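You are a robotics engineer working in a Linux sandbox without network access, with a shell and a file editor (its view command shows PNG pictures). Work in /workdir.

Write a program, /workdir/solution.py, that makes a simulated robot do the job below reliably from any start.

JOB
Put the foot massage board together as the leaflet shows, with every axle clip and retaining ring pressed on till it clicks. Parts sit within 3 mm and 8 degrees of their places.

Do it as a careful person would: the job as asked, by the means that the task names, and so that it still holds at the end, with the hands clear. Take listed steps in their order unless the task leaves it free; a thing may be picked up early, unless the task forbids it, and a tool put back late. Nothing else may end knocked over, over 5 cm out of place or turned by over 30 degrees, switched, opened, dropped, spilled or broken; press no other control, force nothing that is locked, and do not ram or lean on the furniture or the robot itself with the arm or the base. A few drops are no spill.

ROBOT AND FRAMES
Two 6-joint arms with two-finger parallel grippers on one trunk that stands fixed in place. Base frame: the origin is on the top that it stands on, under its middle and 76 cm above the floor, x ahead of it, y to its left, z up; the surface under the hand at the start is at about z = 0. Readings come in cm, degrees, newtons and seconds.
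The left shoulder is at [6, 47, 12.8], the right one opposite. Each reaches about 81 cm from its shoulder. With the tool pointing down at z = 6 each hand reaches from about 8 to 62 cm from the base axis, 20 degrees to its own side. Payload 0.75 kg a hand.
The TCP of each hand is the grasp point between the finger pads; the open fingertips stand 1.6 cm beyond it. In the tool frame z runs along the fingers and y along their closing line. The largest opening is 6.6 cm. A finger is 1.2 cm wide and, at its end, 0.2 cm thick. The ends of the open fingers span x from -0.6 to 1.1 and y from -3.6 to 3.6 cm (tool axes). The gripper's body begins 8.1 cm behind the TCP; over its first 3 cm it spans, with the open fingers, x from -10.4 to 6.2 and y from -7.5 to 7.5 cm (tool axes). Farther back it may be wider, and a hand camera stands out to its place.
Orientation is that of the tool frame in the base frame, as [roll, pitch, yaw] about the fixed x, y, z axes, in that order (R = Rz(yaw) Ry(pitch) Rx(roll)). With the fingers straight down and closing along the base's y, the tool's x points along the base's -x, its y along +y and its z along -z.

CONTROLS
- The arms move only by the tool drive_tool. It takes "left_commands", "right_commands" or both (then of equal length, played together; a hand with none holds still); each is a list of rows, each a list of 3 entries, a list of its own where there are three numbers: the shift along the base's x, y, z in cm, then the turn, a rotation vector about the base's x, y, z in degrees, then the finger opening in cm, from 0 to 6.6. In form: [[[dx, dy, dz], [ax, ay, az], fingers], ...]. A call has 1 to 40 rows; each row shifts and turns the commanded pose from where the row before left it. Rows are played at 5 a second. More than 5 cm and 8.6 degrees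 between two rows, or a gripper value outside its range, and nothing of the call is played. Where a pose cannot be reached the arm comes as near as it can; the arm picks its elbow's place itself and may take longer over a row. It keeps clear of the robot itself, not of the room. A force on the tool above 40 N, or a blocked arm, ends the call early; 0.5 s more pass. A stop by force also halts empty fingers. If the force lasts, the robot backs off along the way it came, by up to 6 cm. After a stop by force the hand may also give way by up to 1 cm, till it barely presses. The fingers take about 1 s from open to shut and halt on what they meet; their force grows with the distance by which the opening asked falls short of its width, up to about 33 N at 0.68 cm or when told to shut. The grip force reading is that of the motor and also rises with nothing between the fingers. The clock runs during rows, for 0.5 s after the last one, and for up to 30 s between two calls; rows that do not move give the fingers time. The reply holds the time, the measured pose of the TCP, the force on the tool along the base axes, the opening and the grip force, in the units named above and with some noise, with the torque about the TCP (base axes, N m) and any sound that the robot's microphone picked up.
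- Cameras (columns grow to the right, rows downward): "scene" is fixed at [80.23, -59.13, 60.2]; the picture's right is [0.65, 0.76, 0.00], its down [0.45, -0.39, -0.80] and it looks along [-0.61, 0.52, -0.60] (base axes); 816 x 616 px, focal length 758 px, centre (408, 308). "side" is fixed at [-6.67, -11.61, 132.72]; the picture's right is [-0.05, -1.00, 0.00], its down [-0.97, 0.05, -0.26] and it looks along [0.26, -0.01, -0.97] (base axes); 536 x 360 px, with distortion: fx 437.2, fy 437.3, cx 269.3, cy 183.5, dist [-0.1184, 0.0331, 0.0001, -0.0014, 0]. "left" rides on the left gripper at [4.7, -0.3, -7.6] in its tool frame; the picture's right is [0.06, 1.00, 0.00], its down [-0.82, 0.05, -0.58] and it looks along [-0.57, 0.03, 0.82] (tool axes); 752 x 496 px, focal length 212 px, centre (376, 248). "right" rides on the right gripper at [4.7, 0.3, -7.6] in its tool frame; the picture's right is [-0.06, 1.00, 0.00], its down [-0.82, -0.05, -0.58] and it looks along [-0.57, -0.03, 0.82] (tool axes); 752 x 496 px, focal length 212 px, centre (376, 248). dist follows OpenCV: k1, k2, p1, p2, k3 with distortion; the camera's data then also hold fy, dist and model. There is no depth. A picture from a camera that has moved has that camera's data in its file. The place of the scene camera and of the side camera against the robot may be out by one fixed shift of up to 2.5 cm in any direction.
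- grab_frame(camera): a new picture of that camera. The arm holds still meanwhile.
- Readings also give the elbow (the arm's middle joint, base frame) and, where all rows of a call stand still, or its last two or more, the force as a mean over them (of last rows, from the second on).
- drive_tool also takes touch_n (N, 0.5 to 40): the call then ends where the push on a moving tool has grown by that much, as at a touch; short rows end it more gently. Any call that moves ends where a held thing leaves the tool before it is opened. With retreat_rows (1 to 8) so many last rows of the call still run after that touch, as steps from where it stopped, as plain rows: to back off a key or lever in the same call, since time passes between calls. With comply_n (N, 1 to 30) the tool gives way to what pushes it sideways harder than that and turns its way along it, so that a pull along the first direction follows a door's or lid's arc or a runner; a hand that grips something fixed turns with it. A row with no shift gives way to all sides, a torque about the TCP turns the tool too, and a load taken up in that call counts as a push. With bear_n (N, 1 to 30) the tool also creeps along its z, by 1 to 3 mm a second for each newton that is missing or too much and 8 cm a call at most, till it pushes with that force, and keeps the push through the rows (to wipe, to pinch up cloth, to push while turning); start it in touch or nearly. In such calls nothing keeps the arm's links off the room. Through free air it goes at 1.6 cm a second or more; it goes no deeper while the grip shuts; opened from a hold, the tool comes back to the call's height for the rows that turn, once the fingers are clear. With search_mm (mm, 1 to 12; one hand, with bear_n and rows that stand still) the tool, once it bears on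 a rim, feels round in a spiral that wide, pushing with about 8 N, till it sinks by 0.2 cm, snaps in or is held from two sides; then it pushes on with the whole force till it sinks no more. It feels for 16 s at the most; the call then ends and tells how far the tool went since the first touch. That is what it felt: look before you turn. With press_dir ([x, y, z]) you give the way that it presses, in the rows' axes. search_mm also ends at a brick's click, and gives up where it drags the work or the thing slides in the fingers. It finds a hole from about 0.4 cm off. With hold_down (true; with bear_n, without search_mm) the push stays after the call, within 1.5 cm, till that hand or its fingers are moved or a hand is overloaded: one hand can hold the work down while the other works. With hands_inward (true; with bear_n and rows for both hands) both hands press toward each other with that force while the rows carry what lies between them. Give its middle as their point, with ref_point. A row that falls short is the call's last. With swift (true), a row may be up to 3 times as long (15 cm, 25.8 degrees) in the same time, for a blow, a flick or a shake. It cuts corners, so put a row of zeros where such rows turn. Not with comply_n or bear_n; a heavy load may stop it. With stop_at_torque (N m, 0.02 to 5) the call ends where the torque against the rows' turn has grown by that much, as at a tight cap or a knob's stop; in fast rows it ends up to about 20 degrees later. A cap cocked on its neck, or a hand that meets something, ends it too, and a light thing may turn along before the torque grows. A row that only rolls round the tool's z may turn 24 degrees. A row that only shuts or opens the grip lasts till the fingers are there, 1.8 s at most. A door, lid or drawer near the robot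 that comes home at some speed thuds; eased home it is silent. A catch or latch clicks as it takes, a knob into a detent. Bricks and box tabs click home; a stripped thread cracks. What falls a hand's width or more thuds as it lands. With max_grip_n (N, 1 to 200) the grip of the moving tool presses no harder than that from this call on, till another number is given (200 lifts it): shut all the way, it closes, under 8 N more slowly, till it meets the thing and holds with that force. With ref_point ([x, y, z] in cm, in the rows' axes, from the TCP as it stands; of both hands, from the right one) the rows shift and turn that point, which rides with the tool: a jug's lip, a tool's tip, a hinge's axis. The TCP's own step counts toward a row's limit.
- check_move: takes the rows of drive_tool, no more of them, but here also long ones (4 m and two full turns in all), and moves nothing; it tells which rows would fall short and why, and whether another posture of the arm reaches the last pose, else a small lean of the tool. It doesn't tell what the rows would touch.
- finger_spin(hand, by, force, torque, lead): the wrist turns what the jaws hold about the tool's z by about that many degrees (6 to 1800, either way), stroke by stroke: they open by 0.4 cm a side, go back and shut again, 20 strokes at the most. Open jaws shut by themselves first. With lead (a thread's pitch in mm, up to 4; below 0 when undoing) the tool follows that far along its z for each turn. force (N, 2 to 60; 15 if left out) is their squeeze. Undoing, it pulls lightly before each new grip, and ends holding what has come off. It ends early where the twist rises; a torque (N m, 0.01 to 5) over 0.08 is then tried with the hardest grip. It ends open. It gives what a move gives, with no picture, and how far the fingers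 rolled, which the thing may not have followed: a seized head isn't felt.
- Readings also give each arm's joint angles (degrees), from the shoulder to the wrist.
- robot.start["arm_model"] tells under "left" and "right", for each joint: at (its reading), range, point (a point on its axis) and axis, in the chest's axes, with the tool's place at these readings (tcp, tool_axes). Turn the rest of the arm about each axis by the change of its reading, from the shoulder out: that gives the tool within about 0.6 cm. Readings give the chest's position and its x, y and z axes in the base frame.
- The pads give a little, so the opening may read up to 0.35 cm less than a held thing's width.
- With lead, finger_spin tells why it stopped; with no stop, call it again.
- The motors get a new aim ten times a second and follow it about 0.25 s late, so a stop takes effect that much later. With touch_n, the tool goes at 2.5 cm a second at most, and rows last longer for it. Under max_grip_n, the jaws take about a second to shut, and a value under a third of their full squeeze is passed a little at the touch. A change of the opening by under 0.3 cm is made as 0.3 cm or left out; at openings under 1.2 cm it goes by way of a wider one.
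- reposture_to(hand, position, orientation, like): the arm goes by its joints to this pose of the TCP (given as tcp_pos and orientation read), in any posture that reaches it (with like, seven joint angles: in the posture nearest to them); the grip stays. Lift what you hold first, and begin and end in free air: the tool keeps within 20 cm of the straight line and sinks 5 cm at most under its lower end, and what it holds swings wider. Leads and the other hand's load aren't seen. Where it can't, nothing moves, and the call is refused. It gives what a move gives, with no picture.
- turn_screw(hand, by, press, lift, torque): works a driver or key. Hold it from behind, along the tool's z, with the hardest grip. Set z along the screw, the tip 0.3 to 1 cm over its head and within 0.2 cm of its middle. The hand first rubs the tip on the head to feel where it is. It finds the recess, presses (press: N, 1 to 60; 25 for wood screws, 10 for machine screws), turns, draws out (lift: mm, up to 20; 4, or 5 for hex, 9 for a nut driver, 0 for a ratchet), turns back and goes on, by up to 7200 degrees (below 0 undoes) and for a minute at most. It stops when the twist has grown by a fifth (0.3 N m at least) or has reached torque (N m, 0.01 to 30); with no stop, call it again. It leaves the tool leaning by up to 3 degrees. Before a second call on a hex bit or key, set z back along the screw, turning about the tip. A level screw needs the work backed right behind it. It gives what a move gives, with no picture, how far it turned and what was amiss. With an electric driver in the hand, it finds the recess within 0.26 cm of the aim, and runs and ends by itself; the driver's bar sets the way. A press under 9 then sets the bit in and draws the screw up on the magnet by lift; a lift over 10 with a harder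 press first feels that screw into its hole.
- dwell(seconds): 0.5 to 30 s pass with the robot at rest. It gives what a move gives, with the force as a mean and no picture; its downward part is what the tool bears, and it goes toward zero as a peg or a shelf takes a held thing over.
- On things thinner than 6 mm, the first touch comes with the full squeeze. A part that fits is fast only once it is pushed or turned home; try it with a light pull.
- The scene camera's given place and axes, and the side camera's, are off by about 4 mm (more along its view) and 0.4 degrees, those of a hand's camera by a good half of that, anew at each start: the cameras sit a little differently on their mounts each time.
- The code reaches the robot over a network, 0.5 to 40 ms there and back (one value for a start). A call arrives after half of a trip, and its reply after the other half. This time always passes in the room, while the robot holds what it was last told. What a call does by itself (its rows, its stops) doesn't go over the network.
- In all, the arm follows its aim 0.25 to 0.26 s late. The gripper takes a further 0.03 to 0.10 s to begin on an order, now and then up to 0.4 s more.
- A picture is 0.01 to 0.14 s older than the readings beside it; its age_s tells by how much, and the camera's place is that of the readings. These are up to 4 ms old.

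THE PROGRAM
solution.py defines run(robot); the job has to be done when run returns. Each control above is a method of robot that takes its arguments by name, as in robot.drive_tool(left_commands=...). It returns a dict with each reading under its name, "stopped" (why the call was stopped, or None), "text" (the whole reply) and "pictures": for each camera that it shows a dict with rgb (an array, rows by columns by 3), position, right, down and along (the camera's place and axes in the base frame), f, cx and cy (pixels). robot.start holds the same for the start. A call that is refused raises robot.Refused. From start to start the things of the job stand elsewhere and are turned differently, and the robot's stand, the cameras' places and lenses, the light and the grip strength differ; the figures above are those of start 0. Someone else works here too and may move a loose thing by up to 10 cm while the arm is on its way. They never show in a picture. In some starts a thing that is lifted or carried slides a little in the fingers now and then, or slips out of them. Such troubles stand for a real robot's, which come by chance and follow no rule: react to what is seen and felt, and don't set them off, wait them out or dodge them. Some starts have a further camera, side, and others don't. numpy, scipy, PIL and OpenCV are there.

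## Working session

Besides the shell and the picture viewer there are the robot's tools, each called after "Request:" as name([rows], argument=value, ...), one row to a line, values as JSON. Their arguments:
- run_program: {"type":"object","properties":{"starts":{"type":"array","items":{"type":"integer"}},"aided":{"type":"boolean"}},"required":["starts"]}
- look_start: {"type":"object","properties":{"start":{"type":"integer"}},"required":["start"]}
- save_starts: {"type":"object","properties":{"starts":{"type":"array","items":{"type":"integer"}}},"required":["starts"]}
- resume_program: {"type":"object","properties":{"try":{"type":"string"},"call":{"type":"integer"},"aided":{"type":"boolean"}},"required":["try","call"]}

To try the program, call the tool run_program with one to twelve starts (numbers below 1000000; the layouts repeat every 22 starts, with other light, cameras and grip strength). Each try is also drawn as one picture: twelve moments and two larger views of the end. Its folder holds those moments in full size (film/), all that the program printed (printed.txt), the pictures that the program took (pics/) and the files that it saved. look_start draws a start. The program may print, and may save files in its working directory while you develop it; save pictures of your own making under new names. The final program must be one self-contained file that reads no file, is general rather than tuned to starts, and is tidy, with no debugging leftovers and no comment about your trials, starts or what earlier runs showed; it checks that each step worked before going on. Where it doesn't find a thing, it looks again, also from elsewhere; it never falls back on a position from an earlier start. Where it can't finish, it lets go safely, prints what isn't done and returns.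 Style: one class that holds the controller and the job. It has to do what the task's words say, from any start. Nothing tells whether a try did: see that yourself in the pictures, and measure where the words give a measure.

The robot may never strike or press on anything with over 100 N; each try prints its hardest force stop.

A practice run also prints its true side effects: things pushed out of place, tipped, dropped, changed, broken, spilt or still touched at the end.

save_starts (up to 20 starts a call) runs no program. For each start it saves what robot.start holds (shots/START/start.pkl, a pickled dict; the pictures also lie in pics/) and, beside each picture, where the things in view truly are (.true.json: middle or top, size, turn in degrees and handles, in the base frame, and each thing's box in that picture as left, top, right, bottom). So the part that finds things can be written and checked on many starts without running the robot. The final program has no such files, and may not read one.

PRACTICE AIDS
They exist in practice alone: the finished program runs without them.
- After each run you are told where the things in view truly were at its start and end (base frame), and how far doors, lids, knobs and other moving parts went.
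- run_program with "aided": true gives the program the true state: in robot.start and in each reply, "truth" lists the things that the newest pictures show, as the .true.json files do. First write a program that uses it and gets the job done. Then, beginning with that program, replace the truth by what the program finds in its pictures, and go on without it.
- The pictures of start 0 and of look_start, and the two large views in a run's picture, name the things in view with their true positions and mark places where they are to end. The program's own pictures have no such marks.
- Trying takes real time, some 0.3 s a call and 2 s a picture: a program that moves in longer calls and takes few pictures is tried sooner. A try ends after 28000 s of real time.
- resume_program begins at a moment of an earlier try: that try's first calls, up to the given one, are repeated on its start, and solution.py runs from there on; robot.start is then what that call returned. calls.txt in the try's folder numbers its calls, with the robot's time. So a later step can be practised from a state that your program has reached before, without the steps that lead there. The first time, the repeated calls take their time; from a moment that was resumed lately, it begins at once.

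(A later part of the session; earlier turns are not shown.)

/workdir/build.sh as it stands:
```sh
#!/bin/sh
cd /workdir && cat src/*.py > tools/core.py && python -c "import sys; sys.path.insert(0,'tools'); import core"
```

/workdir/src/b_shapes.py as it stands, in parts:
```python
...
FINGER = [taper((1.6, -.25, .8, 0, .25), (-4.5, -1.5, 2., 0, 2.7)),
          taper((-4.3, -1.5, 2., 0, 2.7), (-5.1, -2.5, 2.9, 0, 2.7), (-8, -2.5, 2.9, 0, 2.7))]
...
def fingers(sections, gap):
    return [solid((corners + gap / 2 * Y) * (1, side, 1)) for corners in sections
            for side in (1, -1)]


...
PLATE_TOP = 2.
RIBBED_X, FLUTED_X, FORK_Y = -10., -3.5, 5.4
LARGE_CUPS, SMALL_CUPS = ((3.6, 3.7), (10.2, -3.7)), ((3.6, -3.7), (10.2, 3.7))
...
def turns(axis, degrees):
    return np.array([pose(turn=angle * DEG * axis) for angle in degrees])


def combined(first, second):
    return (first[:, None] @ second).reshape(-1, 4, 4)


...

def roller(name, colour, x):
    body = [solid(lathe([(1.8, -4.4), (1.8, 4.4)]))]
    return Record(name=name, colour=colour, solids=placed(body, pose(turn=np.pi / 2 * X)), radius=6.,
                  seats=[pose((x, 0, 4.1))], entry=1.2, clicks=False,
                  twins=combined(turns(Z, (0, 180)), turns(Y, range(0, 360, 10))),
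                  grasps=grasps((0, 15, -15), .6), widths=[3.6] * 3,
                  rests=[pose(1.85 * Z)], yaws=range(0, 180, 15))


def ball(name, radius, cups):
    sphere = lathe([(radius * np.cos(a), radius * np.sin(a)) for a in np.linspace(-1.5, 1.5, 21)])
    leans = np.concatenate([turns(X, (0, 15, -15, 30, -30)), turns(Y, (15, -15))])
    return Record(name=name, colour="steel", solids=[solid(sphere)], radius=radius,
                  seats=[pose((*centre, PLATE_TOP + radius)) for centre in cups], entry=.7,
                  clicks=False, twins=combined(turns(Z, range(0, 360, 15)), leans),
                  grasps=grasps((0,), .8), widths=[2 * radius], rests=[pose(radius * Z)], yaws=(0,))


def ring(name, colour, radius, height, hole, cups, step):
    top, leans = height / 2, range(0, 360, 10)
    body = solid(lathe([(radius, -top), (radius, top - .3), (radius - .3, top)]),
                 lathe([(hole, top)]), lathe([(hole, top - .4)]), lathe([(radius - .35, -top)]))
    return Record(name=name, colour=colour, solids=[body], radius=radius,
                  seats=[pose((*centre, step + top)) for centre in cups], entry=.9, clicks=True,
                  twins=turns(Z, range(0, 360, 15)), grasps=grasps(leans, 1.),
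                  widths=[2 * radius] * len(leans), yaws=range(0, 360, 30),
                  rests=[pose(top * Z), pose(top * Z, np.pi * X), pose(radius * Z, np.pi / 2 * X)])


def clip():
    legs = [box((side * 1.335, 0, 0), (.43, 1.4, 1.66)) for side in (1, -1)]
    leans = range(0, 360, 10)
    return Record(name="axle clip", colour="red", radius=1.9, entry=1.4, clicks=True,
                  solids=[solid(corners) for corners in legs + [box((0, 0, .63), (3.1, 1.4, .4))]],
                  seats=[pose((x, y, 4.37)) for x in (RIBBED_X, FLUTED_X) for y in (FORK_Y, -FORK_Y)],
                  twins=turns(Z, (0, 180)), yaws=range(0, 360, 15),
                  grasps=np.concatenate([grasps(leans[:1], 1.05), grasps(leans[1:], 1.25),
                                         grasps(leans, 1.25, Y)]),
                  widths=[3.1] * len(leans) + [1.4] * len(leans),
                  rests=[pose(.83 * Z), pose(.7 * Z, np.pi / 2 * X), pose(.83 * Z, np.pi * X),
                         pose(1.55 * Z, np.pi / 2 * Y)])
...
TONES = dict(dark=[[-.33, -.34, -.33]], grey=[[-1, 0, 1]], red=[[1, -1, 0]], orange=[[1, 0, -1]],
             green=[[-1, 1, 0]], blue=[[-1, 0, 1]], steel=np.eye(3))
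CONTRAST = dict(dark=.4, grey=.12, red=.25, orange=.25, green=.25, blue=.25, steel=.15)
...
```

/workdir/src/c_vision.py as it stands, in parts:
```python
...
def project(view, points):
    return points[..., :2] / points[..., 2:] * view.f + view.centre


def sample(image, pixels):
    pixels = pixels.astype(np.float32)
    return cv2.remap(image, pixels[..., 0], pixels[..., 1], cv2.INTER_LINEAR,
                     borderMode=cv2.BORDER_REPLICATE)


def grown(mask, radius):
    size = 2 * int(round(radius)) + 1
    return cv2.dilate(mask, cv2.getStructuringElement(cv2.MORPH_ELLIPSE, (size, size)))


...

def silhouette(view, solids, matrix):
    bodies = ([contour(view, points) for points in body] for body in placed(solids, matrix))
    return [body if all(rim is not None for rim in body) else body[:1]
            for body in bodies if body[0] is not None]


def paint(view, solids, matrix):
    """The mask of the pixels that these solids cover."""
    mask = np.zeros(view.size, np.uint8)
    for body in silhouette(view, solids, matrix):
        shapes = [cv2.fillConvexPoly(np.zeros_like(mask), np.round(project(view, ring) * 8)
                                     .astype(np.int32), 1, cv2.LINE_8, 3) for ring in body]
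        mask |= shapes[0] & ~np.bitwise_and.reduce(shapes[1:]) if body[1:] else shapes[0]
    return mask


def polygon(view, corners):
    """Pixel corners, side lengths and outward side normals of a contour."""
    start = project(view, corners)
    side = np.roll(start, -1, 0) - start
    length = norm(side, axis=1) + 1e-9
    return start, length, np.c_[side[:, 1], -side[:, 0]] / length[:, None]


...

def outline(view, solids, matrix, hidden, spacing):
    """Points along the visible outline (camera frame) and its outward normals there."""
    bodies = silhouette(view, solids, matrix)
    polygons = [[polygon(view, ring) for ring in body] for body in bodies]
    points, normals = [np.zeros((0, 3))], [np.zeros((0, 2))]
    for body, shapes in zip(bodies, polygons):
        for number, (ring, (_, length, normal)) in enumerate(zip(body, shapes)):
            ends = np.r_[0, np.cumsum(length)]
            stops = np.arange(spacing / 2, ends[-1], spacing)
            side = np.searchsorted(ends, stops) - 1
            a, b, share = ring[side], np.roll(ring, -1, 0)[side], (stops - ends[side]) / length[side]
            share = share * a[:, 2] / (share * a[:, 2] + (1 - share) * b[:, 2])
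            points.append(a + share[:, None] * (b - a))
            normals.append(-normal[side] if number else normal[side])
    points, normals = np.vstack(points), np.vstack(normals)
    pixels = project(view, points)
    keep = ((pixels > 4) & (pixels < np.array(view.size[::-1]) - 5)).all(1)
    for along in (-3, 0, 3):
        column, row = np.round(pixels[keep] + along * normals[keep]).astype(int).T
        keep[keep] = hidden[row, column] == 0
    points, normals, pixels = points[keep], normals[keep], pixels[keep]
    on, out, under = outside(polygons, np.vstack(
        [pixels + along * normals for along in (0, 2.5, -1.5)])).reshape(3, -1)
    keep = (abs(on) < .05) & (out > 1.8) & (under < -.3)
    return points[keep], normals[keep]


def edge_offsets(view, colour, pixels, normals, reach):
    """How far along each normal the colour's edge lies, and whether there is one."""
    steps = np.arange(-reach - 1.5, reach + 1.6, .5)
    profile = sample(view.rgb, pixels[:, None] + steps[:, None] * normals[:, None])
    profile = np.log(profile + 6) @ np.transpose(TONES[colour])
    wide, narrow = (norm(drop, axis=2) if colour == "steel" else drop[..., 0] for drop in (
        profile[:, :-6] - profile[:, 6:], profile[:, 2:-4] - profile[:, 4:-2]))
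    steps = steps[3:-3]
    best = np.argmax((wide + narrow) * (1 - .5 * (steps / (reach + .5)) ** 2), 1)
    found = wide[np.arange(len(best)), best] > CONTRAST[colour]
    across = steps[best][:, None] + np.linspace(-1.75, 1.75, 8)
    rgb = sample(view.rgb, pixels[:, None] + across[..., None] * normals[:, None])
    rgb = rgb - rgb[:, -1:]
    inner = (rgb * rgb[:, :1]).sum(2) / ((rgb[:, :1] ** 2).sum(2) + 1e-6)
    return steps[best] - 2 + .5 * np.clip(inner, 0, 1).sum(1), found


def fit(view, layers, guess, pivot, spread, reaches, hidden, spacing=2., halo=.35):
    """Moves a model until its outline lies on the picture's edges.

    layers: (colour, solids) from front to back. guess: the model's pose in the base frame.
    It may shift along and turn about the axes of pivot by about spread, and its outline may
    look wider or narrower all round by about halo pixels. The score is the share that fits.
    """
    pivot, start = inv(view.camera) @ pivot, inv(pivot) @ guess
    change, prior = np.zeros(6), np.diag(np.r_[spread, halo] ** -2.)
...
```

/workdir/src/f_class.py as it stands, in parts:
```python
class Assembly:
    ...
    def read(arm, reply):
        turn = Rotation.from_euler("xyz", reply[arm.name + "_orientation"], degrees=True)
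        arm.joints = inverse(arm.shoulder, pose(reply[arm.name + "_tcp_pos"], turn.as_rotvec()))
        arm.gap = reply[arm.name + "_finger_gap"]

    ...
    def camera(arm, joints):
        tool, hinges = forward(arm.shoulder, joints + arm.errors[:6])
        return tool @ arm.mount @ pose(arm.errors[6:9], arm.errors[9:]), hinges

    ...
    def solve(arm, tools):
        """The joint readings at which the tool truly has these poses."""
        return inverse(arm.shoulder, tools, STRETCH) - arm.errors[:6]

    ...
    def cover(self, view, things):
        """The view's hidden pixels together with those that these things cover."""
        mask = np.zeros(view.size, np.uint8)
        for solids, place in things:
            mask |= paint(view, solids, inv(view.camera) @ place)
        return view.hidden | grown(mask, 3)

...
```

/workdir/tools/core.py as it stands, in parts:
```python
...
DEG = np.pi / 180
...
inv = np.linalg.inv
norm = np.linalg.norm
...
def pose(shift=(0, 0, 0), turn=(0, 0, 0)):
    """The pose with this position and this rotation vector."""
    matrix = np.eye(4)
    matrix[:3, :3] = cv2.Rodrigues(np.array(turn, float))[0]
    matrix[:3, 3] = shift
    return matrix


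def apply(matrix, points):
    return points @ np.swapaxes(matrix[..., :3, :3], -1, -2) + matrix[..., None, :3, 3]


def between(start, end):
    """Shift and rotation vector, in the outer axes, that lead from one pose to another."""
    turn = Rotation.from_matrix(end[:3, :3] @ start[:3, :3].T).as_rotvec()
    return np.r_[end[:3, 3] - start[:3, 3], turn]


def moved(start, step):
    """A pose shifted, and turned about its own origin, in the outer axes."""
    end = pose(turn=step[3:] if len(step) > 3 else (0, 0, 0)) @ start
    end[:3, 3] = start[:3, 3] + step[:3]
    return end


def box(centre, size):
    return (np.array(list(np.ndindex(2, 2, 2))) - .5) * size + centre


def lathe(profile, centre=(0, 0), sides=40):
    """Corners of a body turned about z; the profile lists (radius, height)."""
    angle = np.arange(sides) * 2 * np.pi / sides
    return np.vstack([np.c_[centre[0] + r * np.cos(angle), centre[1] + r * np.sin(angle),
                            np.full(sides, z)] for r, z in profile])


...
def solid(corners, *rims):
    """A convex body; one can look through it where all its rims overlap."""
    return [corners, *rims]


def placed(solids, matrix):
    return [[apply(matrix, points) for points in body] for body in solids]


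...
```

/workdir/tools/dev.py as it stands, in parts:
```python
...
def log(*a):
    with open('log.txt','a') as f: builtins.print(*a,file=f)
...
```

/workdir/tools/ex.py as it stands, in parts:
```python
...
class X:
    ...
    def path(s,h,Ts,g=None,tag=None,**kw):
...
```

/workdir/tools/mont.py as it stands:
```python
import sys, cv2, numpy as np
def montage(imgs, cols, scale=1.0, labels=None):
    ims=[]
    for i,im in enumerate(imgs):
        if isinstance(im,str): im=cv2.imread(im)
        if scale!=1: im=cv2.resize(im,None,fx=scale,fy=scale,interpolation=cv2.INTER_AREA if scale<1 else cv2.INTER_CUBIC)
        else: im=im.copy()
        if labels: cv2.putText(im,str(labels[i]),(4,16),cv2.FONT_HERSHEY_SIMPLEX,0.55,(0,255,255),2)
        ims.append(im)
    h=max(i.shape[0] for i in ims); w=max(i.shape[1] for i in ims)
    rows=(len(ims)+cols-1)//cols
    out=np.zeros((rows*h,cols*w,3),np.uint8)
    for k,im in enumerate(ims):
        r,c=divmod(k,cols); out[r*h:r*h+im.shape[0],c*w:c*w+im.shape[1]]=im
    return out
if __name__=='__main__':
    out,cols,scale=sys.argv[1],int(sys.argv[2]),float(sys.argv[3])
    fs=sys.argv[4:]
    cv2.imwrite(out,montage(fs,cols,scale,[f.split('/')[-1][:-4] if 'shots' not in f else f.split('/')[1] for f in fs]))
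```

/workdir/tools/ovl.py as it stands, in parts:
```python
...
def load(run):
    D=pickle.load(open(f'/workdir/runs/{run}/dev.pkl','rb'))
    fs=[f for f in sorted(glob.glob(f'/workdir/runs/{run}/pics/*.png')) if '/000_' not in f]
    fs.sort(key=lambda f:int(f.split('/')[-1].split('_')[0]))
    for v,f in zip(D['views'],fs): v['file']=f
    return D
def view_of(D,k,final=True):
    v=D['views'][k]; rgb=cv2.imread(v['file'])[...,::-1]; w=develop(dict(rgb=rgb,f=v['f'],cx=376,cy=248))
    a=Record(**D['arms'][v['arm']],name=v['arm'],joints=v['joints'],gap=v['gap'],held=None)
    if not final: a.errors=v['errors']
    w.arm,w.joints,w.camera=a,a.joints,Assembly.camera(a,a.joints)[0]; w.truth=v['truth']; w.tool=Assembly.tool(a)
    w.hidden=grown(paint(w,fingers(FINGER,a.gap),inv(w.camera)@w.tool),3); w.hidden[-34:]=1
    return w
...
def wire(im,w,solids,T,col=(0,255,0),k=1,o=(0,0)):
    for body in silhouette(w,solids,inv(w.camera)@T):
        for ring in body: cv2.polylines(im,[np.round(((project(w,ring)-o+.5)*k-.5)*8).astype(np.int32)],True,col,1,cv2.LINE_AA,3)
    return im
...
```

```bash
cd /workdir && python - <<'E'
import re
c=open('src/c_vision.py').read()
c=c.replace('''def silhouette(view, solids, matrix):
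    bodies =''','''def silhouette(view, solids, place):
    """Each body's contour and rims; solids may depend on where they are seen from."""
    matrix = inv(view.camera) @ place
    solids = solids(inv(matrix)[:3, 3]) if callable(solids) else solids
    bodies =''')
c=c.replace('''def paint(view, solids, matrix):''','''def paint(view, solids, place):''').replace("for body in silhouette(view, solids, matrix):\n        shapes","for body in silhouette(view, solids, place):\n        shapes")
c=c.replace('''def polygon(view, corners):''','''def covered(view, things, margin=3):
    """The view with the pixels hidden too that these (solids, pose) cover."""
    mask = np.zeros(view.size, np.uint8)
    for solids, place in things:
        mask |= paint(view, solids, place)
    return Record(**{**vars(view), "hidden": view.hidden | grown(mask, margin)})


def polygon(view, corners):''')
c=c.replace('''def outline(view, solids, matrix, hidden, spacing):''','''def outline(view, solids, place, spacing):''').replace("bodies = silhouette(view, solids, matrix)","bodies = silhouette(view, solids, place)").replace("keep[keep] = hidden[row","keep[keep] = view.hidden[row")
i=c.index('def fit(')
c=c[:i]+'''def edge_clues(view, layers, place, pivot, spacing, reach):
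    """Rows of: outline point and its effect on the edge (pivot's frame), offset, found."""
    into, rows = inv(pivot) @ view.camera, [np.zeros((0, 8))]
    for number, (colour, solids) in enumerate(layers):
        if number:
            view = covered(view, [(layers[number - 1][1], place)], 1)
        points, normals = outline(view, solids, place, spacing)
        if len(points):
            push = np.c_[normals, -(normals * points[:, :2]).sum(1) / points[:, 2]]
            rows.append(np.column_stack([
                apply(into, points), (push * view.f / points[:, 2:]) @ into[:3, :3].T,
                *edge_offsets(view, colour, project(view, points), normals, reach)]))
    return np.vstack(rows)


def fit(views, layers, guess, pivot, spread, reaches, spacing=2., halo=.35):
    """Moves a model until its outline lies on the pictures' edges.

    layers: (colour, solids) from front to back. guess: the model's pose in the base frame.
    It may shift along and turn about the axes of pivot by about spread, and its outline may
    look wider or narrower all round by about halo pixels. The score is the share that fits.
    """
    place, change, prior = guess, np.zeros(6), np.diag(np.r_[spread, halo] ** -2.)
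    for reach in reaches:
        clues = np.vstack([edge_clues(view, layers, place, pivot, spacing, reach) for view in views])
        points, push, offset, _ = np.hsplit(clues[clues[:, 7] > 0], (3, 6, 7))
        if len(points) < 10:
            return Record(pose=guess, score=0., edges=0)
        slope = np.c_[push, np.cross(points - change[:3], push), np.ones(len(push))]
        offset, step = offset[:, 0], np.zeros(7)
        for rounds in range(2, 8):
            weight = 1 / (1 + ((offset - slope @ step) / max(.4, reach / rounds)) ** 2)
            weighted = slope.T * weight / EDGE_NOISE ** 2
            step = np.linalg.solve(weighted @ slope + prior,
                                   weighted @ offset - prior @ np.r_[change, 0])
        change[:3] += step[:3]
        change[3:] = between(np.eye(4), pose(turn=step[3:6]) @ pose(turn=change[3:]))[3:]
        place = pivot @ pose(change[:3], change[3:]) @ inv(pivot) @ guess
    edges = int((abs(offset - slope @ step) < .8).sum())
    known = weighted @ slope
    known = known[:6, :6] - np.outer(known[6, :6], known[6, :6]) / (known[6, 6] + prior[6, 6])
    return Record(pose=place, change=change, score=edges / len(clues), edges=edges,
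                  information=known, halo=step[6])


'''
open('src/c_vision.py','w').write(c)
E
cat > src/d_search.py <<'E'
# ---------------------------------------------------------------- searching pictures

def camera_pose(picture):
    axes = np.array([picture[name] for name in ("right", "down", "along")]).T
    return pose(picture["position"], Rotation.from_matrix(axes).as_rotvec())


def develop(picture):
    return Record(rgb=picture["rgb"].astype(np.float32), size=picture["rgb"].shape[:2],
                  f=picture["f"], centre=np.array([picture["cx"], picture["cy"]]) - .5)


def wood_colour(views):
    """The log colour that the table has in one camera's views."""
    logs = np.log(np.vstack([view.rgb[::6, ::6].reshape(-1, 3) for view in views]) + 6)
    red, blue = logs[:, 0] - logs[:, 1], logs[:, 2] - logs[:, 1]
    return np.median(logs[(red > 0) & (red < .45) & (blue < -.1) & (blue > -.7) & (logs[:, 1] > 4)], 0)


def signs(view, colour):
    """For each pixel: 1 where it has this colour, -1 where not, 0 where it is hidden."""
    logs = np.log(view.rgb + 6) - view.arm.wood
    red, blue, light = logs[..., 0] - logs[..., 1], logs[..., 2] - logs[..., 1], logs[..., 1]
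    margins = np.min(COLOURS[colour].test(red, blue, light), 0)
    return np.clip(margins / .08, -1, 1).astype(np.float32) * (1 - view.hidden)


def look_up(view, image, points):
    """The image's values in the directions of a grid of points; 0 outside of the view."""
    points = apply(inv(view.camera), points)
    pixels = np.clip(project(view, np.maximum(points, (-np.inf, -np.inf, .1))), -9, 9999)
    shown = (pixels > 0).all(-1) & (pixels < view.size[::-1]).all(-1) & (points[..., 2] > 1)
    return sample(image, pixels) * shown


def nearness(view, points):
    """How much a view counts for these points."""
    return (20 / norm(points - view.camera[:3, 3], axis=-1)) ** 6


def mosaic(views, images, points, blur=0):
    """The views' signs merged over a grid of points, from -1 to 1."""
    votes = np.array([look_up(view, image, points) * nearness(view, points)
                      for view, image in zip(views, images)], np.float32)
    total, weight = (cv2.GaussianBlur(part.sum(0), (0, 0), blur + .1) for part in (votes, abs(votes)))
    return total / (weight + 1e-3)


def plan_view(view, centre, half, cell):
    """A made-up view from the same lens straight down at a level square around centre."""
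    side = 2 * int(half / cell) + 1
    plan = Record(camera=pose(view.camera[:3, 3], np.pi * X), size=(side, side), centre=0,
                  f=(view.camera[2, 3] - centre[2]) / cell)
    plan.centre = side // 2 - project(plan, apply(inv(plan.camera), centre)[0])
    row, column = (np.indices(plan.size) - side // 2) * cell
    plan.points = centre + np.dstack([column, -row, 0 * row])
    return plan


def match(views, layers, poses, centre, radius, reach, cell, band):
    """Slides each pose's silhouette over the table; gives (score, pose), the best first."""
    scores = [0] * len(poses)
    for view in views:
        wide, tight = (plan_view(view, centre, half, cell) for half in (radius + reach, radius))
        for colour, solids in layers:
            image = look_up(view, signs(view, colour), wide.points)
            for number, guess in enumerate(poses):
                inside = paint(tight, solids, guess)
                around = grown(inside, band / cell) - inside
                pattern = np.float32(inside / max(inside.sum(), 1) - around / max(around.sum(), 1))
                scores[number] += cv2.matchTemplate(image, pattern, cv2.TM_CCORR)
    matches = []
    for score, guess in zip(scores, poses):
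        row, column = np.array(np.unravel_index(score.argmax(), score.shape)) - len(score) // 2
        matches.append((score.max() / (2 * len(layers) * len(views)),
                        moved(guess, np.array([column, -row, 0]) * cell)))
    return sorted(matches, key=lambda pair: -pair[0])


def blobs(views, kind):
    """Places where the views agree on a patch of the part's colour and size, the best first."""
    points = GRID + (kind.rests[0][2, 3] + TRAY_TOP) * Z
    image = mosaic(views, [signs(view, kind.colour) for view in views], points)
    distance = norm(np.indices((37, 37)) - 18, axis=0) * GRID_STEP
    core, rim = distance < kind.core, abs(distance - kind.radius - .6) < .4
    score = cv2.filter2D(image, -1, np.float32(core / core.sum() - rim / rim.sum())) / 2
    peaks = (score > .25) & (score == grown(score, 2 / GRID_STEP))
    return points[peaks][np.argsort(-score[peaks])]


def best_views(views, point, count):
    """The nearest views that show all that is around a point."""
    def worth(view):
        shown = look_up(view, np.float32(1 - view.hidden), point + lathe([(2, 0)], sides=8)[None])
        return shown.mean() ** 4 * nearness(view, point)

    ranked = sorted(views, key=worth, reverse=True)[:count]
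    return [view for view in ranked if worth(view) >= worth(ranked[0]) / 20]


def refit(views, kind, guess, shift, height=.1, tilt=1.):
    """A resting part's pose from its outline; it may be off by shift and height cm, tilt degrees."""
    turn = [1e-4] * 3 if kind.colour == "steel" else np.array([tilt, tilt, 10]) * DEG
    scale = views[0].f / norm(views[0].camera[:3, 3] - guess[:3, 3])
    return fit(views, [(kind.colour, kind.looks)], guess, pose(guess[:3, 3]),
               np.r_[shift, shift, height, turn], np.geomspace(max(3, 1.5 * shift * scale), 2, 5))


def identify(views, kind, point, floors):
    """The pose of a part near this point that suits the views best, with its score."""
    views = best_views(views, point, 3)
    poses = [pose((*point[:2], floor), yaw * DEG * Z) @ rest for floor in floors
             for rest, yaws in zip(kind.rests, kind.yaws) for yaw in yaws]
    finds = []
    for overlap, guess in match(views, [(kind.colour, kind.looks)], poses, point,
                                kind.radius + 2.5, 1.5, .12, .45)[:4]:
        found = refit(views, kind, guess, .3, .2, kind.tips)
        finds.append(Record(kind=kind, pose=found.pose, score=found.score * overlap, fit=found, overlap=overlap))
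    return max(finds, key=lambda part: part.score)


E
python - <<'E'
b=open('/workdir/src/b_shapes.py').read()
i=b.index('def roller(')
b=b[:i]+'''def roller(name, colour, x):
    body = placed([solid(lathe([(1.8, -4.4), (1.8, 4.4)]))], pose(turn=np.pi / 2 * X))
    return Record(name=name, colour=colour, solids=body, looks=body, core=3.5, radius=5.4,
                  seats=[pose((x, 0, 4.1))], entry=1.2, clicks=False,
                  twins=combined(turns(Z, (0, 180)), turns(Y, range(0, 360, 10))),
                  grasps=grasps((0, 15, -15), .6), widths=[3.6] * 3,
                  rests=[pose(1.85 * Z)], yaws=[range(0, 180, 10)], tips=1.)


def ball(name, radius, cups):
    def mirrored_room(eye):
        normals = lathe([(1, 0)]) + eye / norm(eye)
        return [solid(radius * normals / norm(normals, axis=1, keepdims=True))]

    sphere = lathe([(radius * np.cos(a), radius * np.sin(a)) for a in np.linspace(-1.5, 1.5, 9)], sides=16)
    leans = np.concatenate([turns(X, (0, 15, -15, 30, -30)), turns(Y, (15, -15))])
    return Record(name=name, colour="steel", solids=[solid(sphere)], looks=mirrored_room,
                  core=.7 * radius, radius=radius,
                  seats=[pose((*centre, PLATE_TOP + radius)) for centre in cups], entry=.7,
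                  clicks=False, twins=combined(turns(Z, range(0, 360, 15)), leans),
                  grasps=grasps((0,), .8), widths=[2 * radius],
                  rests=[pose(radius * Z)], yaws=[(0,)], tips=0.)


def ring(name, colour, radius, height, hole, cups, step):
    top, leans = height / 2, range(0, 360, 10)
    body = [solid(lathe([(radius, -top), (radius, top - .3), (radius - .3, top)]),
                  lathe([(hole, top)]), lathe([(hole, top - .4)]), lathe([(radius - .35, -top)]))]
    return Record(name=name, colour=colour, solids=body, looks=body, core=radius, radius=radius,
                  seats=[pose((*centre, step + top)) for centre in cups], entry=.9, clicks=True,
                  twins=turns(Z, range(0, 360, 15)), grasps=grasps(leans, 1.),
                  widths=[2 * radius] * len(leans),
                  rests=[pose(top * Z), pose(radius * Z, np.pi / 2 * X), pose(top * Z, np.pi * X)],
                  yaws=[(0,), range(0, 360, 15), (0,)], tips=10.)


def clip():
    legs = [box((side * 1.335, 0, 0), (.43, 1.4, 1.66)) for side in (1, -1)]
    body = [solid(corners) for corners in legs + [box((0, 0, .63), (3.1, 1.4, .4))]]
    leans, half = range(0, 360, 10), range(0, 180, 15)
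    return Record(name="axle clip", colour="red", solids=body, looks=body, core=1.4, radius=1.9,
                  seats=[pose((x, y, 4.37)) for x in (RIBBED_X, FLUTED_X) for y in (FORK_Y, -FORK_Y)],
                  entry=1.4, clicks=True, twins=turns(Z, (0, 180)),
                  grasps=np.concatenate([grasps(leans[:1], 1.05), grasps(leans[1:], 1.25),
                                         grasps(leans, 1.25, Y)]),
                  widths=[3.1] * len(leans) + [1.4] * len(leans),
                  rests=[pose(.83 * Z), pose(.7 * Z, np.pi / 2 * X), pose(.83 * Z, np.pi * X),
                         pose(1.55 * Z, np.pi / 2 * Y)],
                  yaws=[half, range(0, 360, 15), half, range(0, 360, 15)], tips=1.)


# The kinds of parts in the leaflet's order. looks: what shows of one in a picture; seats: their
# places on the board; entry: how far above its seat a part is lined up; twins: turns that leave
# it alike; rests and yaws: the ways it can lie; tips: by how many degrees it may lie aslant.
KINDS = [roller("ribbed roller", "blue", RIBBED_X), roller("fluted roller", "dark", FLUTED_X),
         clip(), ball("large steel ball", 1.8, LARGE_CUPS), ball("small steel ball", 1.4, SMALL_CUPS),
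         ring("large retaining ring", "orange", 2.55, 1.9, 1.6, LARGE_CUPS, 2.92),
         ring("small retaining ring", "green", 2.15, 1.7, 1.25, SMALL_CUPS, 2.52)]

# Colours are judged on logarithms, counted from the table's. A test takes red minus green, blue
# minus green and green, and gives margins that must all be positive. Across an edge the tone,
# a weighted sum of red, green and blue, drops by at least the contrast.
COLOURS = dict(
    dark=Record(test=lambda r, b, g: [-g - .55, b - r - .05], tone=(-.33, -.34, -.33), contrast=.4),
    grey=Record(test=lambda r, b, g: [b - r - .25], tone=(-1, 0, 1), contrast=.12),
    steel=Record(test=lambda r, b, g: [b - r - .14, r + .4, .25 - r], tone=(-1, 0, 1), contrast=.12),
    red=Record(test=lambda r, b, g: [r - .38, b + .12], tone=(1, -1, 0), contrast=.25),
    orange=Record(test=lambda r, b, g: [r - .28, -b - .1], tone=(1, 0, -1), contrast=.25),
    green=Record(test=lambda r, b, g: [-r - .3, .1 - b], tone=(-1, 1, 0), contrast=.25),
    blue=Record(test=lambda r, b, g: [b - r - .7], tone=(-1, 0, 1), contrast=.25),
    wood=Record(test=lambda r, b, g: [.14 - b + r, .22 - abs(r), g + 1.2]),
    tray=Record(test=lambda r, b, g: [r - b - .09]))
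EDGE_NOISE = .6
TRAY_TOP = .9
GRID_STEP = .4
GRID = np.stack(np.meshgrid(np.arange(-8, 72, GRID_STEP), np.arange(-76, 76, GRID_STEP), 0,
                            indexing="ij"), -1)[:, :, 0]


'''
open('/workdir/src/b_shapes.py','w').write(b)
c=open('/workdir/src/c_vision.py').read()
c=c.replace('''    profile = np.log(profile + 6) @ np.transpose(TONES[colour])
    wide, narrow = (norm(drop, axis=2) if colour == "steel" else drop[..., 0] for drop in (
        profile[:, :-6] - profile[:, 6:], profile[:, 2:-4] - profile[:, 4:-2]))
''','''    profile = np.log(profile + 6) @ COLOURS[colour].tone
    wide, narrow = profile[:, :-6] - profile[:, 6:], profile[:, 2:-4] - profile[:, 4:-2]
''').replace("> CONTRAST[colour]","> COLOURS[colour].contrast")
open('/workdir/src/c_vision.py','w').write(c)
o=open('/workdir/tools/ovl.py').read()
o=o.replace("paint(w,fingers(FINGER,a.gap),inv(w.camera)@w.tool)","paint(w,fingers(FINGER,a.gap),w.tool)").replace("silhouette(w,solids,inv(w.camera)@T)","silhouette(w,solids,T)")
o=o.replace("    if not final:","    a.wood=D['wood'][v['arm']]\n    if not final:")
o=o.replace("    return D\n","""    D['wood']={n:D['arms'][n]['wood'] if D['arms'][n].get('wood') is not None else wood_colour([Record(rgb=cv2.imread(v['file'])[...,::-1].astype(np.float32)) for v in [v for v in D['views'] if v['arm']==n][:13]]) for n in('left','right') if any(v['arm']==n for v in D['views'])}
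    for a in D['arms'].values(): a.pop('wood',None)
    return D
""")
open('/workdir/tools/ovl.py','w').write(o)
E
./build.sh && cat > /tmp/det.py <<'E'
import sys,time; sys.path.insert(0,'tools')
from ovl import *
for s in map(int,sys.argv[1:]):
    D=load('011_start%d'%s); print('== start',s)
    V={n:[view_of(D,k) for k,v in enumerate(D['views']) if v['arm']==n and v['tag'] in('board','raster')] for n in('left','right')}
    for kd in KINDS:
        n='right' if kd.colour in('steel','orange','green') else 'left'; t0=time.time()
        T=[t for w in V[n] for t in w.truth if t['name']==kd.name]
        out=[]
        for P in blobs(V[n],kd)[:len(kd.seats)+4]:
            p=identify(V[n],kd,P,(0,.9)); out.append(p)
        print(kd.name,'%.1fs'%(time.time()-t0))
        for p in sorted(out,key=lambda p:-p.score):
            t=min(T,key=lambda t:norm(p.pose[:3,3]-t['centre'])); e=p.pose[:3,3]-t['centre']
            if p.score>.2 or norm(e)<2: print('   %.2f ov %.2f fit %.2f n%4d halo %5.2f'%(p.score,p.overlap,p.fit.score,p.fit.edges,getattr(p.fit,'halo',0)),p.pose[:3,3],*((e,'tilt %.0f/%s'%(np.arccos(p.pose[2,2])/DEG,t.get('tilt'))) if norm(e)<2 else ('FALSE',)))
E
python /tmp/det.py 10 0
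```

```text
== start 10
ribbed roller 1.0s
   0.55 ov 0.81 fit 0.67 n 185 halo -0.06 [37.69 19.55  2.64] [-0.01  0.15 -0.16] tilt 1/90
fluted roller 1.0s
   0.74 ov 0.89 fit 0.83 n 344 halo  0.61 [37.59 27.57  2.91] [-0.21  0.17  0.11] tilt 0/90
axle clip 2.3s
   0.69 ov 0.78 fit 0.89 n 168 halo -0.41 [27.19 25.63  1.8 ] [-0.11  0.13 -0.  ] tilt 0/0
   0.53 ov 0.74 fit 0.71 n 176 halo -0.30 [27.62 21.26  1.79] [ 0.42  0.16 -0.01] tilt 1/0
   0.51 ov 0.76 fit 0.67 n 117 halo -0.37 [27.15 30.    1.84] [-0.15  0.1   0.04] tilt 1/0
   0.40 ov 0.60 fit 0.67 n 186 halo -0.28 [24.24 17.65  1.67] [0.04 0.15 0.07] tilt 90/90
large steel ball 0.4s
   0.50 ov 0.80 fit 0.62 n  84 halo  0.40 [ 29.85 -31.82   2.61] [ 0.35  0.38 -0.09] tilt 0/67
   0.40 ov 0.77 fit 0.52 n  67 halo  0.10 [ 26.44 -34.87   2.65] [ 0.44  0.33 -0.05] tilt 0/0
   0.34 ov 0.55 fit 0.62 n  72 halo -1.33 [ 26.21 -28.63   2.04] FALSE
   0.34 ov 0.57 fit 0.60 n  83 halo -1.80 [ 33.93 -28.75   2.12] FALSE
small steel ball 0.4s
   0.57 ov 0.85 fit 0.68 n  73 halo  0.20 [ 33.91 -28.73   2.3 ] [ 0.41  0.27 -0.  ] tilt 0/1
   0.46 ov 0.82 fit 0.56 n  50 halo -0.10 [ 26.36 -28.66   2.29] [ 0.36  0.34 -0.01] tilt 0/0
large retaining ring 0.8s
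   0.76 ov 0.85 fit 0.89 n 355 halo -0.25 [ 33.84 -23.1    1.91] [0.34 0.3  0.11] tilt 1/0
   0.65 ov 0.82 fit 0.80 n 284 halo -0.26 [ 43.75 -32.95   1.94] [0.35 0.35 0.14] tilt 2/0
small retaining ring 0.6s
   0.77 ov 0.85 fit 0.90 n 375 halo -0.07 [ 43.24 -22.22   1.76] [0.44 0.38 0.06] tilt 2/0
   0.64 ov 0.80 fit 0.80 n 263 halo -0.39 [ 32.99 -34.7    1.93] [0.29 0.3  0.23] tilt 2/0
== start 0
ribbed roller 0.8s
   0.45 ov 0.67 fit 0.67 n 192 halo  0.21 [36.56  9.73  2.68] [ 0.06 -0.47 -0.12] tilt 1/90
fluted roller 0.7s
   0.67 ov 0.77 fit 0.86 n 254 halo  0.79 [35.92 17.76  2.69] [ 0.22 -0.44 -0.11] tilt 0/90
axle clip 2.7s
   0.70 ov 0.73 fit 0.96 n 287 halo -0.28 [26.44  6.14  1.64] [ 0.14 -0.36 -0.16] tilt 1/0
   0.68 ov 0.76 fit 0.90 n 190 halo -0.32 [25.64 14.88  1.54] [ 0.24 -0.32 -0.26] tilt 0/0
   0.64 ov 0.72 fit 0.89 n 177 halo -0.30 [26.05 10.49  1.54] [ 0.25 -0.41 -0.26] tilt 0/0
   0.63 ov 0.72 fit 0.88 n 172 halo -0.30 [25.24 19.28  1.54] [ 0.24 -0.32 -0.26] tilt 1/0
large steel ball 0.4s
   0.49 ov 0.72 fit 0.68 n  87 halo  0.11 [ 25.62 -45.65   2.53] [-0.38 -0.45 -0.17] tilt 0/1
   0.48 ov 0.76 fit 0.64 n  77 halo  0.22 [ 25.79 -33.26   2.48] [-0.21 -0.46 -0.22] tilt 0/0
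   0.33 ov 0.56 fit 0.59 n  70 halo -1.49 [ 25.62 -39.53   1.94] FALSE
small steel ball 0.4s
   0.42 ov 0.71 fit 0.59 n  55 halo -0.01 [ 25.93 -42.48   2.03] [-0.47 -0.48 -0.27] tilt 0/106
   0.41 ov 0.72 fit 0.57 n  52 halo  0.06 [ 25.63 -39.51   2.08] [-0.27 -0.51 -0.22] tilt 0/2
large retaining ring 0.6s
   0.70 ov 0.80 fit 0.88 n 304 halo -0.04 [ 42.46 -41.96   1.56] [-0.34 -0.66 -0.24] tilt 3/0
   0.62 ov 0.78 fit 0.80 n 305 halo -0.12 [ 33.22 -33.94   1.73] [-0.28 -0.54 -0.07] tilt 1/0
small retaining ring 0.6s
   0.79 ov 0.88 fit 0.90 n 351 halo  0.05 [ 42.95 -33.79   1.69] [-0.25 -0.59 -0.01] tilt 3/0
   0.66 ov 0.84 fit 0.79 n 256 halo -0.17 [ 32.26 -45.56   1.65] [-0.44 -0.56 -0.05] tilt 4/0
```

```bash
cd /workdir && python /tmp/det.py 7 12 13 19 21 | grep -v "ball\b.*s$" | awk '/==/ {print; next} /^[a-z]/ {name=$1" "$2; next} {print name, $0}' | cut -c1-130
```

```text
== start 7
ribbed roller    0.50 ov 0.86 fit 0.58 n 207 halo  0.16 [31.59 10.34  2.63] [-0.01 -0.26 -0.17] tilt 1/90
fluted roller    0.61 ov 0.82 fit 0.75 n 283 halo  0.98 [31.4  18.36  2.59] [ 0.2  -0.24 -0.21] tilt 1/90
axle clip    0.73 ov 0.75 fit 0.97 n 144 halo -0.23 [20.95 15.9   1.58] [ 0.15 -0.3  -0.22] tilt 1/0
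axle clip    0.70 ov 0.75 fit 0.93 n 144 halo -0.13 [19.01 19.47  1.43] [ 0.21 -0.23 -0.17] tilt 89/90
axle clip    0.53 ov 0.66 fit 0.81 n 175 halo -0.40 [21.09 11.66  1.57] [ 0.09 -0.14 -0.23] tilt 1/0
axle clip    0.49 ov 0.62 fit 0.79 n 184 halo -0.46 [21.22  7.22  1.54] [ 0.02 -0.18 -0.26] tilt 1/0
axle clip    0.59 ov 0.82 fit 0.72 n  91 halo  0.80 [ 20.98 -32.31   2.74] [-0.02  0.49  0.04] tilt 0/0
axle clip    0.51 ov 0.84 fit 0.60 n  86 halo  0.43 [ 21.21 -44.78   2.76] [0.21 0.42 0.06] tilt 0/0
axle clip    0.37 ov 0.60 fit 0.61 n  79 halo -1.42 [ 21.11 -38.62   2.06] FALSE
axle clip    0.34 ov 0.53 fit 0.65 n  73 halo -1.52 [ 28.72 -38.5    1.86] FALSE
axle clip    0.52 ov 0.81 fit 0.64 n  58 halo  0.09 [ 28.61 -38.48   2.23] [ 0.11  0.52 -0.07] tilt 0/0
axle clip    0.47 ov 0.88 fit 0.53 n  54 halo  0.01 [ 21.06 -38.64   2.33] [0.06 0.36 0.03] tilt 0/0
large retaining    0.80 ov 0.84 fit 0.95 n 362 halo -0.24 [ 39.01 -44.62   1.87] [0.31 0.78 0.07] tilt 2/0
large retaining    0.75 ov 0.80 fit 0.95 n 400 halo -0.22 [ 28.42 -32.86   1.91] [-0.08  0.54  0.11] tilt 1/0
small retaining    0.76 ov 0.84 fit 0.90 n 316 halo -0.20 [ 35.9  -34.29   1.73] [-0.    0.71  0.03] tilt 2/0
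small retaining    0.64 ov 0.77 fit 0.83 n 263 halo -0.24 [ 28.   -44.47   1.81] [0.3  0.53 0.11] tilt 2/0
== start 12
ribbed roller    0.30 ov 0.58 fit 0.52 n 146 halo  0.32 [33.96  7.11  2.29] FALSE
fluted roller    0.27 ov 0.53 fit 0.50 n 151 halo  0.67 [32.63 15.43  2.89] FALSE
axle clip    0.39 ov 0.50 fit 0.78 n 237 halo -0.03 [22.1   5.27  1.35] [-0.1  -1.63 -0.25] tilt 92/90
axle clip    0.33 ov 0.58 fit 0.57 n 123 halo  0.22 [22.19 16.62  0.69] FALSE
axle clip    0.25 ov 0.43 fit 0.57 n 133 halo  0.40 [22.25 12.85  0.35] FALSE
axle clip    0.10 ov 0.36 fit 0.29 n  82 halo -0.15 [22.16  7.71  0.58] [-0.04  0.81 -1.02] tilt 88/90
axle clip    0.51 ov 0.81 fit 0.63 n  91 halo  0.59 [ 20.82 -32.22   2.68] [-0.18  0.58 -0.02] tilt 0/0
axle clip    0.47 ov 0.82 fit 0.58 n  91 halo  0.41 [ 21.07 -44.7    2.62] [ 0.07  0.5  -0.08] tilt 0/0
axle clip    0.44 ov 0.60 fit 0.74 n 106 halo -1.59 [ 20.92 -38.58   1.91] FALSE
axle clip    0.36 ov 0.55 fit 0.66 n  69 halo -1.61 [ 28.45 -38.38   1.95] FALSE
axle clip    0.56 ov 0.80 fit 0.70 n  58 halo -0.32 [ 28.33 -38.29   2.15] [-0.17  0.71 -0.15] tilt 0/0
axle clip    0.51 ov 0.86 fit 0.59 n  66 halo  0.07 [ 20.93 -38.54   2.22] [-0.07  0.46 -0.08] tilt 0/0
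large retaining    0.77 ov 0.82 fit 0.93 n 344 halo -0.15 [ 28.12 -31.59   1.8 ] [-0.28  0.71  0.  ] tilt 2/0
large retaining    0.50 ov 0.60 fit 0.83 n 309 halo -0.14 [ 39.96 -46.85   1.41] [0.16 0.95 0.01] tilt 10/12
small retaining    0.76 ov 0.86 fit 0.89 n 303 halo -0.06 [ 38.15 -36.32   1.72] [-0.05  0.88  0.02] tilt 2/0
small retaining    0.57 ov 0.69 fit 0.82 n 223 halo -0.29 [ 27.83 -44.37   1.73] [0.13 0.63 0.03] tilt 1/0
== start 13
ribbed roller    0.31 ov 0.64 fit 0.49 n 162 halo  0.45 [39.11 13.83  1.72] FALSE
ribbed roller    0.27 ov 0.64 fit 0.42 n  19 halo  0.16 [ 14.74 -66.87   3.  ] FALSE
fluted roller    0.47 ov 0.81 fit 0.58 n 190 halo  0.95 [37.38 22.    2.64] [ 1.28 -0.1  -0.16] tilt 1/90
axle clip    0.47 ov 0.71 fit 0.66 n 137 halo -0.20 [27.24 18.3   1.42] [ 1.34 -0.5  -0.38] tilt 0/0
axle clip    0.47 ov 0.68 fit 0.69 n 131 halo -0.40 [26.71 22.98  2.13] [ 1.31 -0.22  0.33] tilt 1/0
axle clip    0.28 ov 0.53 fit 0.52 n 113 halo -0.41 [28.25  9.73  2.01] [ 1.15 -0.37  0.21] tilt 1/0
axle clip    0.20 ov 0.42 fit 0.48 n 114 halo -0.13 [29.11 14.11  2.01] [ 1.01 -0.39  0.41] tilt 91/90
axle clip    0.59 ov 0.84 fit 0.71 n  87 halo  0.22 [ 25.63 -40.16   2.59] [-0.37  0.04 -0.11] tilt 0/0
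axle clip    0.54 ov 0.78 fit 0.70 n  86 halo  0.48 [ 25.66 -27.61   2.55] [-0.34  0.09 -0.15] tilt 0/3
axle clip    0.43 ov 0.60 fit 0.71 n  87 halo -1.62 [ 33.22 -34.     1.78] FALSE
axle clip    0.41 ov 0.62 fit 0.66 n  83 halo -1.45 [ 27.3  -31.47   2.  ] FALSE
axle clip    0.67 ov 0.84 fit 0.79 n  76 halo  0.24 [ 33.2  -34.02   2.15] [-0.3  -0.02 -0.15] tilt 0/0
axle clip    0.61 ov 0.86 fit 0.71 n  68 halo  0.05 [ 27.27 -31.47   2.1 ] [-0.33  0.03 -0.2 ] tilt 0/60
axle clip    0.22 ov 0.47 fit 0.46 n  43 halo  0.68 [ 25.68 -27.19   2.46] FALSE
large retaining    0.70 ov 0.75 fit 0.93 n 377 halo -0.22 [ 33.19 -28.46   1.92] [-0.31 -0.06  0.12] tilt 1/0
large retaining    0.69 ov 0.75 fit 0.92 n 365 halo -0.17 [ 39.49 -36.26   1.94] [-0.31 -0.06  0.14] tilt 3/0
small retaining    0.77 ov 0.80 fit 0.96 n 329 halo -0.36 [ 32.35 -40.03   1.81] [-0.35 -0.03  0.11] tilt 0/0
small retaining    0.72 ov 0.76 fit 0.95 n 287 halo -0.34 [ 40.66 -30.13   1.9 ] [-0.24 -0.13  0.2 ] tilt 3/0
== start 19
ribbed roller    0.70 ov 0.83 fit 0.84 n 193 halo  0.40 [37.49  8.84  2.85] [ 0.49 -0.26  0.05] tilt 1/90
fluted roller    0.66 ov 0.76 fit 0.86 n 230 halo  0.83 [37.54 16.9   2.7 ] [ 0.54 -0.2  -0.1 ] tilt 1/90
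axle clip    0.60 ov 0.76 fit 0.80 n 169 halo -0.25 [26.98 15.01  1.53] [ 0.48 -0.19 -0.27] tilt 0/0
axle clip    0.59 ov 0.77 fit 0.77 n 161 halo -0.17 [27.01 19.42  1.51] [ 0.51 -0.18 -0.29] tilt 0/0
axle clip    0.50 ov 0.67 fit 0.75 n 202 halo -0.21 [24.4   9.05  1.52] [ 0.4  -0.15 -0.08] tilt 92/90
axle clip    0.47 ov 0.63 fit 0.74 n 153 halo -0.03 [28.39  5.32  1.49] [ 0.39 -0.18 -0.11] tilt 91/90
axle clip    0.61 ov 0.84 fit 0.73 n  83 halo  0.10 [ 26.23 -33.07   2.56] [ 0.23 -0.27 -0.14] tilt 0/0
axle clip    0.59 ov 0.85 fit 0.69 n  86 halo  0.23 [ 26.18 -45.39   2.62] [ 0.18 -0.19 -0.08] tilt 0/0
axle clip    0.42 ov 0.60 fit 0.70 n  81 halo -1.60 [ 26.29 -39.28   1.89] FALSE
axle clip    0.40 ov 0.55 fit 0.74 n  93 halo -1.98 [ 33.7  -39.3    1.91] FALSE
axle clip    0.68 ov 0.85 fit 0.80 n  78 halo  0.12 [ 33.7  -39.26   2.13] [ 0.2  -0.26 -0.17] tilt 0/0
axle clip    0.61 ov 0.85 fit 0.72 n  64 halo -0.27 [ 26.1  -39.23   2.16] [ 0.1  -0.23 -0.14] tilt 0/0
axle clip    0.21 ov 0.43 fit 0.49 n  48 halo  1.18 [ 26.04 -45.28   2.73] FALSE
large retaining    0.76 ov 0.78 fit 0.97 n 358 halo -0.14 [ 33.7  -33.65   1.81] [ 0.2  -0.25  0.01] tilt 2/0
large retaining    0.62 ov 0.63 fit 0.99 n 350 halo -0.19 [ 45.18 -42.48   1.54] [ 0.18 -0.28 -0.06] tilt 15/16
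small retaining    0.69 ov 0.80 fit 0.86 n 320 halo -0.27 [ 32.83 -45.25   1.76] [ 0.13 -0.25  0.06] tilt 1/0
small retaining    0.62 ov 0.67 fit 0.94 n 237 halo -0.10 [ 41.32 -29.71   1.54] [ 0.22 -0.31 -0.06] tilt 20/22
== start 21
ribbed roller    0.60 ov 0.87 fit 0.69 n 224 halo  0.27 [32.33  8.97  2.73] [ 0.33 -0.13 -0.07] tilt 1/90
fluted roller    0.72 ov 0.80 fit 0.90 n 308 halo  0.78 [32.47 16.94  2.74] [ 0.47 -0.16 -0.06] tilt 1/90
fluted roller    0.27 ov 0.57 fit 0.48 n 157 halo  0.40 [32.33  9.05  2.82] FALSE
axle clip    0.69 ov 0.76 fit 0.91 n 245 halo -0.22 [21.96  6.4   1.75] [ 0.46  0.   -0.05] tilt 1/0
axle clip    0.69 ov 0.78 fit 0.88 n 261 halo -0.31 [22.04 10.8   1.77] [ 0.54 -0.   -0.03] tilt 1/0
axle clip    0.64 ov 0.80 fit 0.80 n 106 halo -0.30 [21.92 19.54  1.69] [ 0.42 -0.06 -0.11] tilt 0/0
axle clip    0.53 ov 0.66 fit 0.81 n 154 halo -0.33 [21.87 15.12  1.66] [ 0.37 -0.08 -0.14] tilt 1/0
axle clip    0.59 ov 0.87 fit 0.68 n  98 halo  0.47 [ 20.96 -32.7    2.76] [-0.04  0.1   0.06] tilt 0/0
axle clip    0.48 ov 0.84 fit 0.57 n  91 halo  0.40 [ 20.79 -45.07   2.66] [-0.21  0.13 -0.04] tilt 0/0
axle clip    0.40 ov 0.58 fit 0.69 n  76 halo -1.67 [ 28.33 -39.01   2.04] FALSE
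axle clip    0.38 ov 0.59 fit 0.65 n  85 halo -1.45 [ 23.59 -39.06   2.08] FALSE
axle clip    0.63 ov 0.85 fit 0.74 n  65 halo -0.34 [ 28.16 -38.98   2.33] [-0.34  0.02  0.03] tilt 0/0
axle clip    0.56 ov 0.85 fit 0.66 n  67 halo -0.01 [ 23.46 -39.12   2.29] [-0.24  0.08 -0.01] tilt 0/0
axle clip    0.23 ov 0.44 fit 0.52 n  58 halo  1.16 [ 20.82 -32.84   2.94] FALSE
large retaining    0.78 ov 0.82 fit 0.95 n 360 halo -0.17 [ 28.38 -33.44   1.9 ] [-0.12 -0.04  0.1 ] tilt 2/0
large retaining    0.45 ov 0.56 fit 0.81 n 329 halo -0.24 [ 37.63 -47.8    1.8 ] [-0.27 -0.1   0.2 ] tilt 14/15
small retaining    0.70 ov 0.81 fit 0.86 n 234 halo -0.27 [ 27.44 -44.98   1.8 ] [-0.26  0.02  0.1 ] tilt 2/0
small retaining    0.68 ov 0.84 fit 0.81 n 293 halo -0.19 [ 37.01 -37.33   1.87] [-0.19 -0.13  0.17] tilt 0/0
```

```bash
cd /workdir && for s in 12 13 0; do grep -v "call" runs/011_start$s/log.txt | cut -c1-200; done; python - <<'E'
import sys; sys.path.insert(0,'tools')
from ovl import *
ims=[]
for s in (12,13):
    D=load('011_start%d'%s)
    ks=[k for k,v in enumerate(D['views']) if v['arm']=='left'][:6]
    ims+=[cv2.imread(D['views'][k]['file']) for k in ks]
cv2.imwrite('/tmp/a.png',montage(ims,3,.65))
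E
```

```text
right mount True [0.05 0.4  0.4 ]
board True [array([ 27.37, -12.6 ,  -1.58])] 0.22814177835183294
True 1 misfit 0.9 [ 0.   -0.06  0.29  0.92 -0.84 -1.55]
True 1 misfit 1.9 [-0.    0.01  0.19  0.94 -0.87 -1.39]
True 1 misfit 3.2 [-0.   -0.09  0.33  0.94 -0.89 -1.27]
True 1 misfit 3.9 [ 0.   -0.09  0.32  0.92 -0.89 -1.18]
True 1 misfit 4.6 [ 0.   -0.09  0.32  0.92 -0.89 -1.16]
left mount True [ 0.19 -0.05 -0.04]
board True [array([ 26.  , -12.  ,  -1.52])] 27.073187990583833
True 1 misfit 36.9 [-1.77  1.57 -2.35 -0.59 -1.34 -1.19]
True 1 misfit 40.2 [-1.6   1.64 -2.52 -0.75 -1.42 -0.85]
True 2 misfit 54.5 [-1.39  2.29 -3.66 -0.79 -0.96 -0.25]
True 3 misfit 74.8 [-1.13  3.11 -5.15 -0.88 -0.32  0.5 ]
True 4 misfit 103.9 [-0.9   3.59 -6.05 -1.11  0.12  1.  ]
right mount True [ 0.01  0.09 -0.54]
board True [array([ 26.04, -10.69,   0.27])] 1.518899578855977
True 1 misfit 4.9 [ 0.   -0.04 -0.27  3.17  1.08 -3.05]
True 1 misfit 9.8 [ 0.    0.35 -0.87  3.01  1.4  -4.09]
True 1 misfit 20.0 [-0.   -0.   -0.35  2.96  1.24 -2.34]
True 1 misfit 22.9 [ 0.   -0.12 -0.2   2.98  1.24 -2.3 ]
True 1 misfit 26.3 [-0.   -0.15 -0.17  2.97  1.2  -2.27]
left mount True [ 0.04 -0.16  0.25]
board True [array([ 26.95, -11.65,   0.28])] 83.14649482720138
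True 1 misfit 93.6 [-2.08  1.93 -2.5   3.55  1.51 -3.79]
True 1 misfit 103.3 [-1.89  1.95 -2.61  3.59  1.54 -3.55]
True 1 misfit 137.3 [-1.71  1.87 -2.36  3.48  1.26 -3.24]
True 1 misfit 156.8 [-1.38  2.3  -3.13  3.28  1.51 -2.49]
True 2 misfit 163.0 [-1.41  2.14 -2.9   3.28  1.46 -2.59]
right mount True [ 0.16  0.04 -0.42]
board True [array([ 34.07, -12.48,  -1.48])] 0.2415217518657347
True 1 misfit 6.4 [-0.   -0.15  0.58 -0.95  0.37  3.04]
True 1 misfit 8.2 [ 0.    0.16  0.09 -1.01  0.53  2.78]
True 1 misfit 13.4 [-0.   -0.19  0.61 -0.98  0.39  2.84]
True 1 misfit 14.5 [-0.   -0.2   0.62 -0.97  0.38  2.84]
True 1 misfit 15.5 [-0.   -0.17  0.58 -0.98  0.39  2.79]
left mount True [ 0.25 -0.12  0.09]
board True [array([ 33.85, -13.24,  -1.54])] 45.38912993606429
True 1 misfit 47.3 [-0.22  0.03  0.17 -0.65 -1.73  2.94]
True 1 misfit 52.6 [-0.65 -1.06  1.97 -0.24 -2.3   1.68]
True 1 misfit 53.1 [-0.64 -0.99  1.88 -0.25 -2.28  1.71]
True 1 misfit 54.9 [-0.55 -0.72  1.44 -0.34 -2.1   1.89]
True 1 misfit 55.9 [-0.54 -0.69  1.39 -0.36 -2.09  1.92]
```

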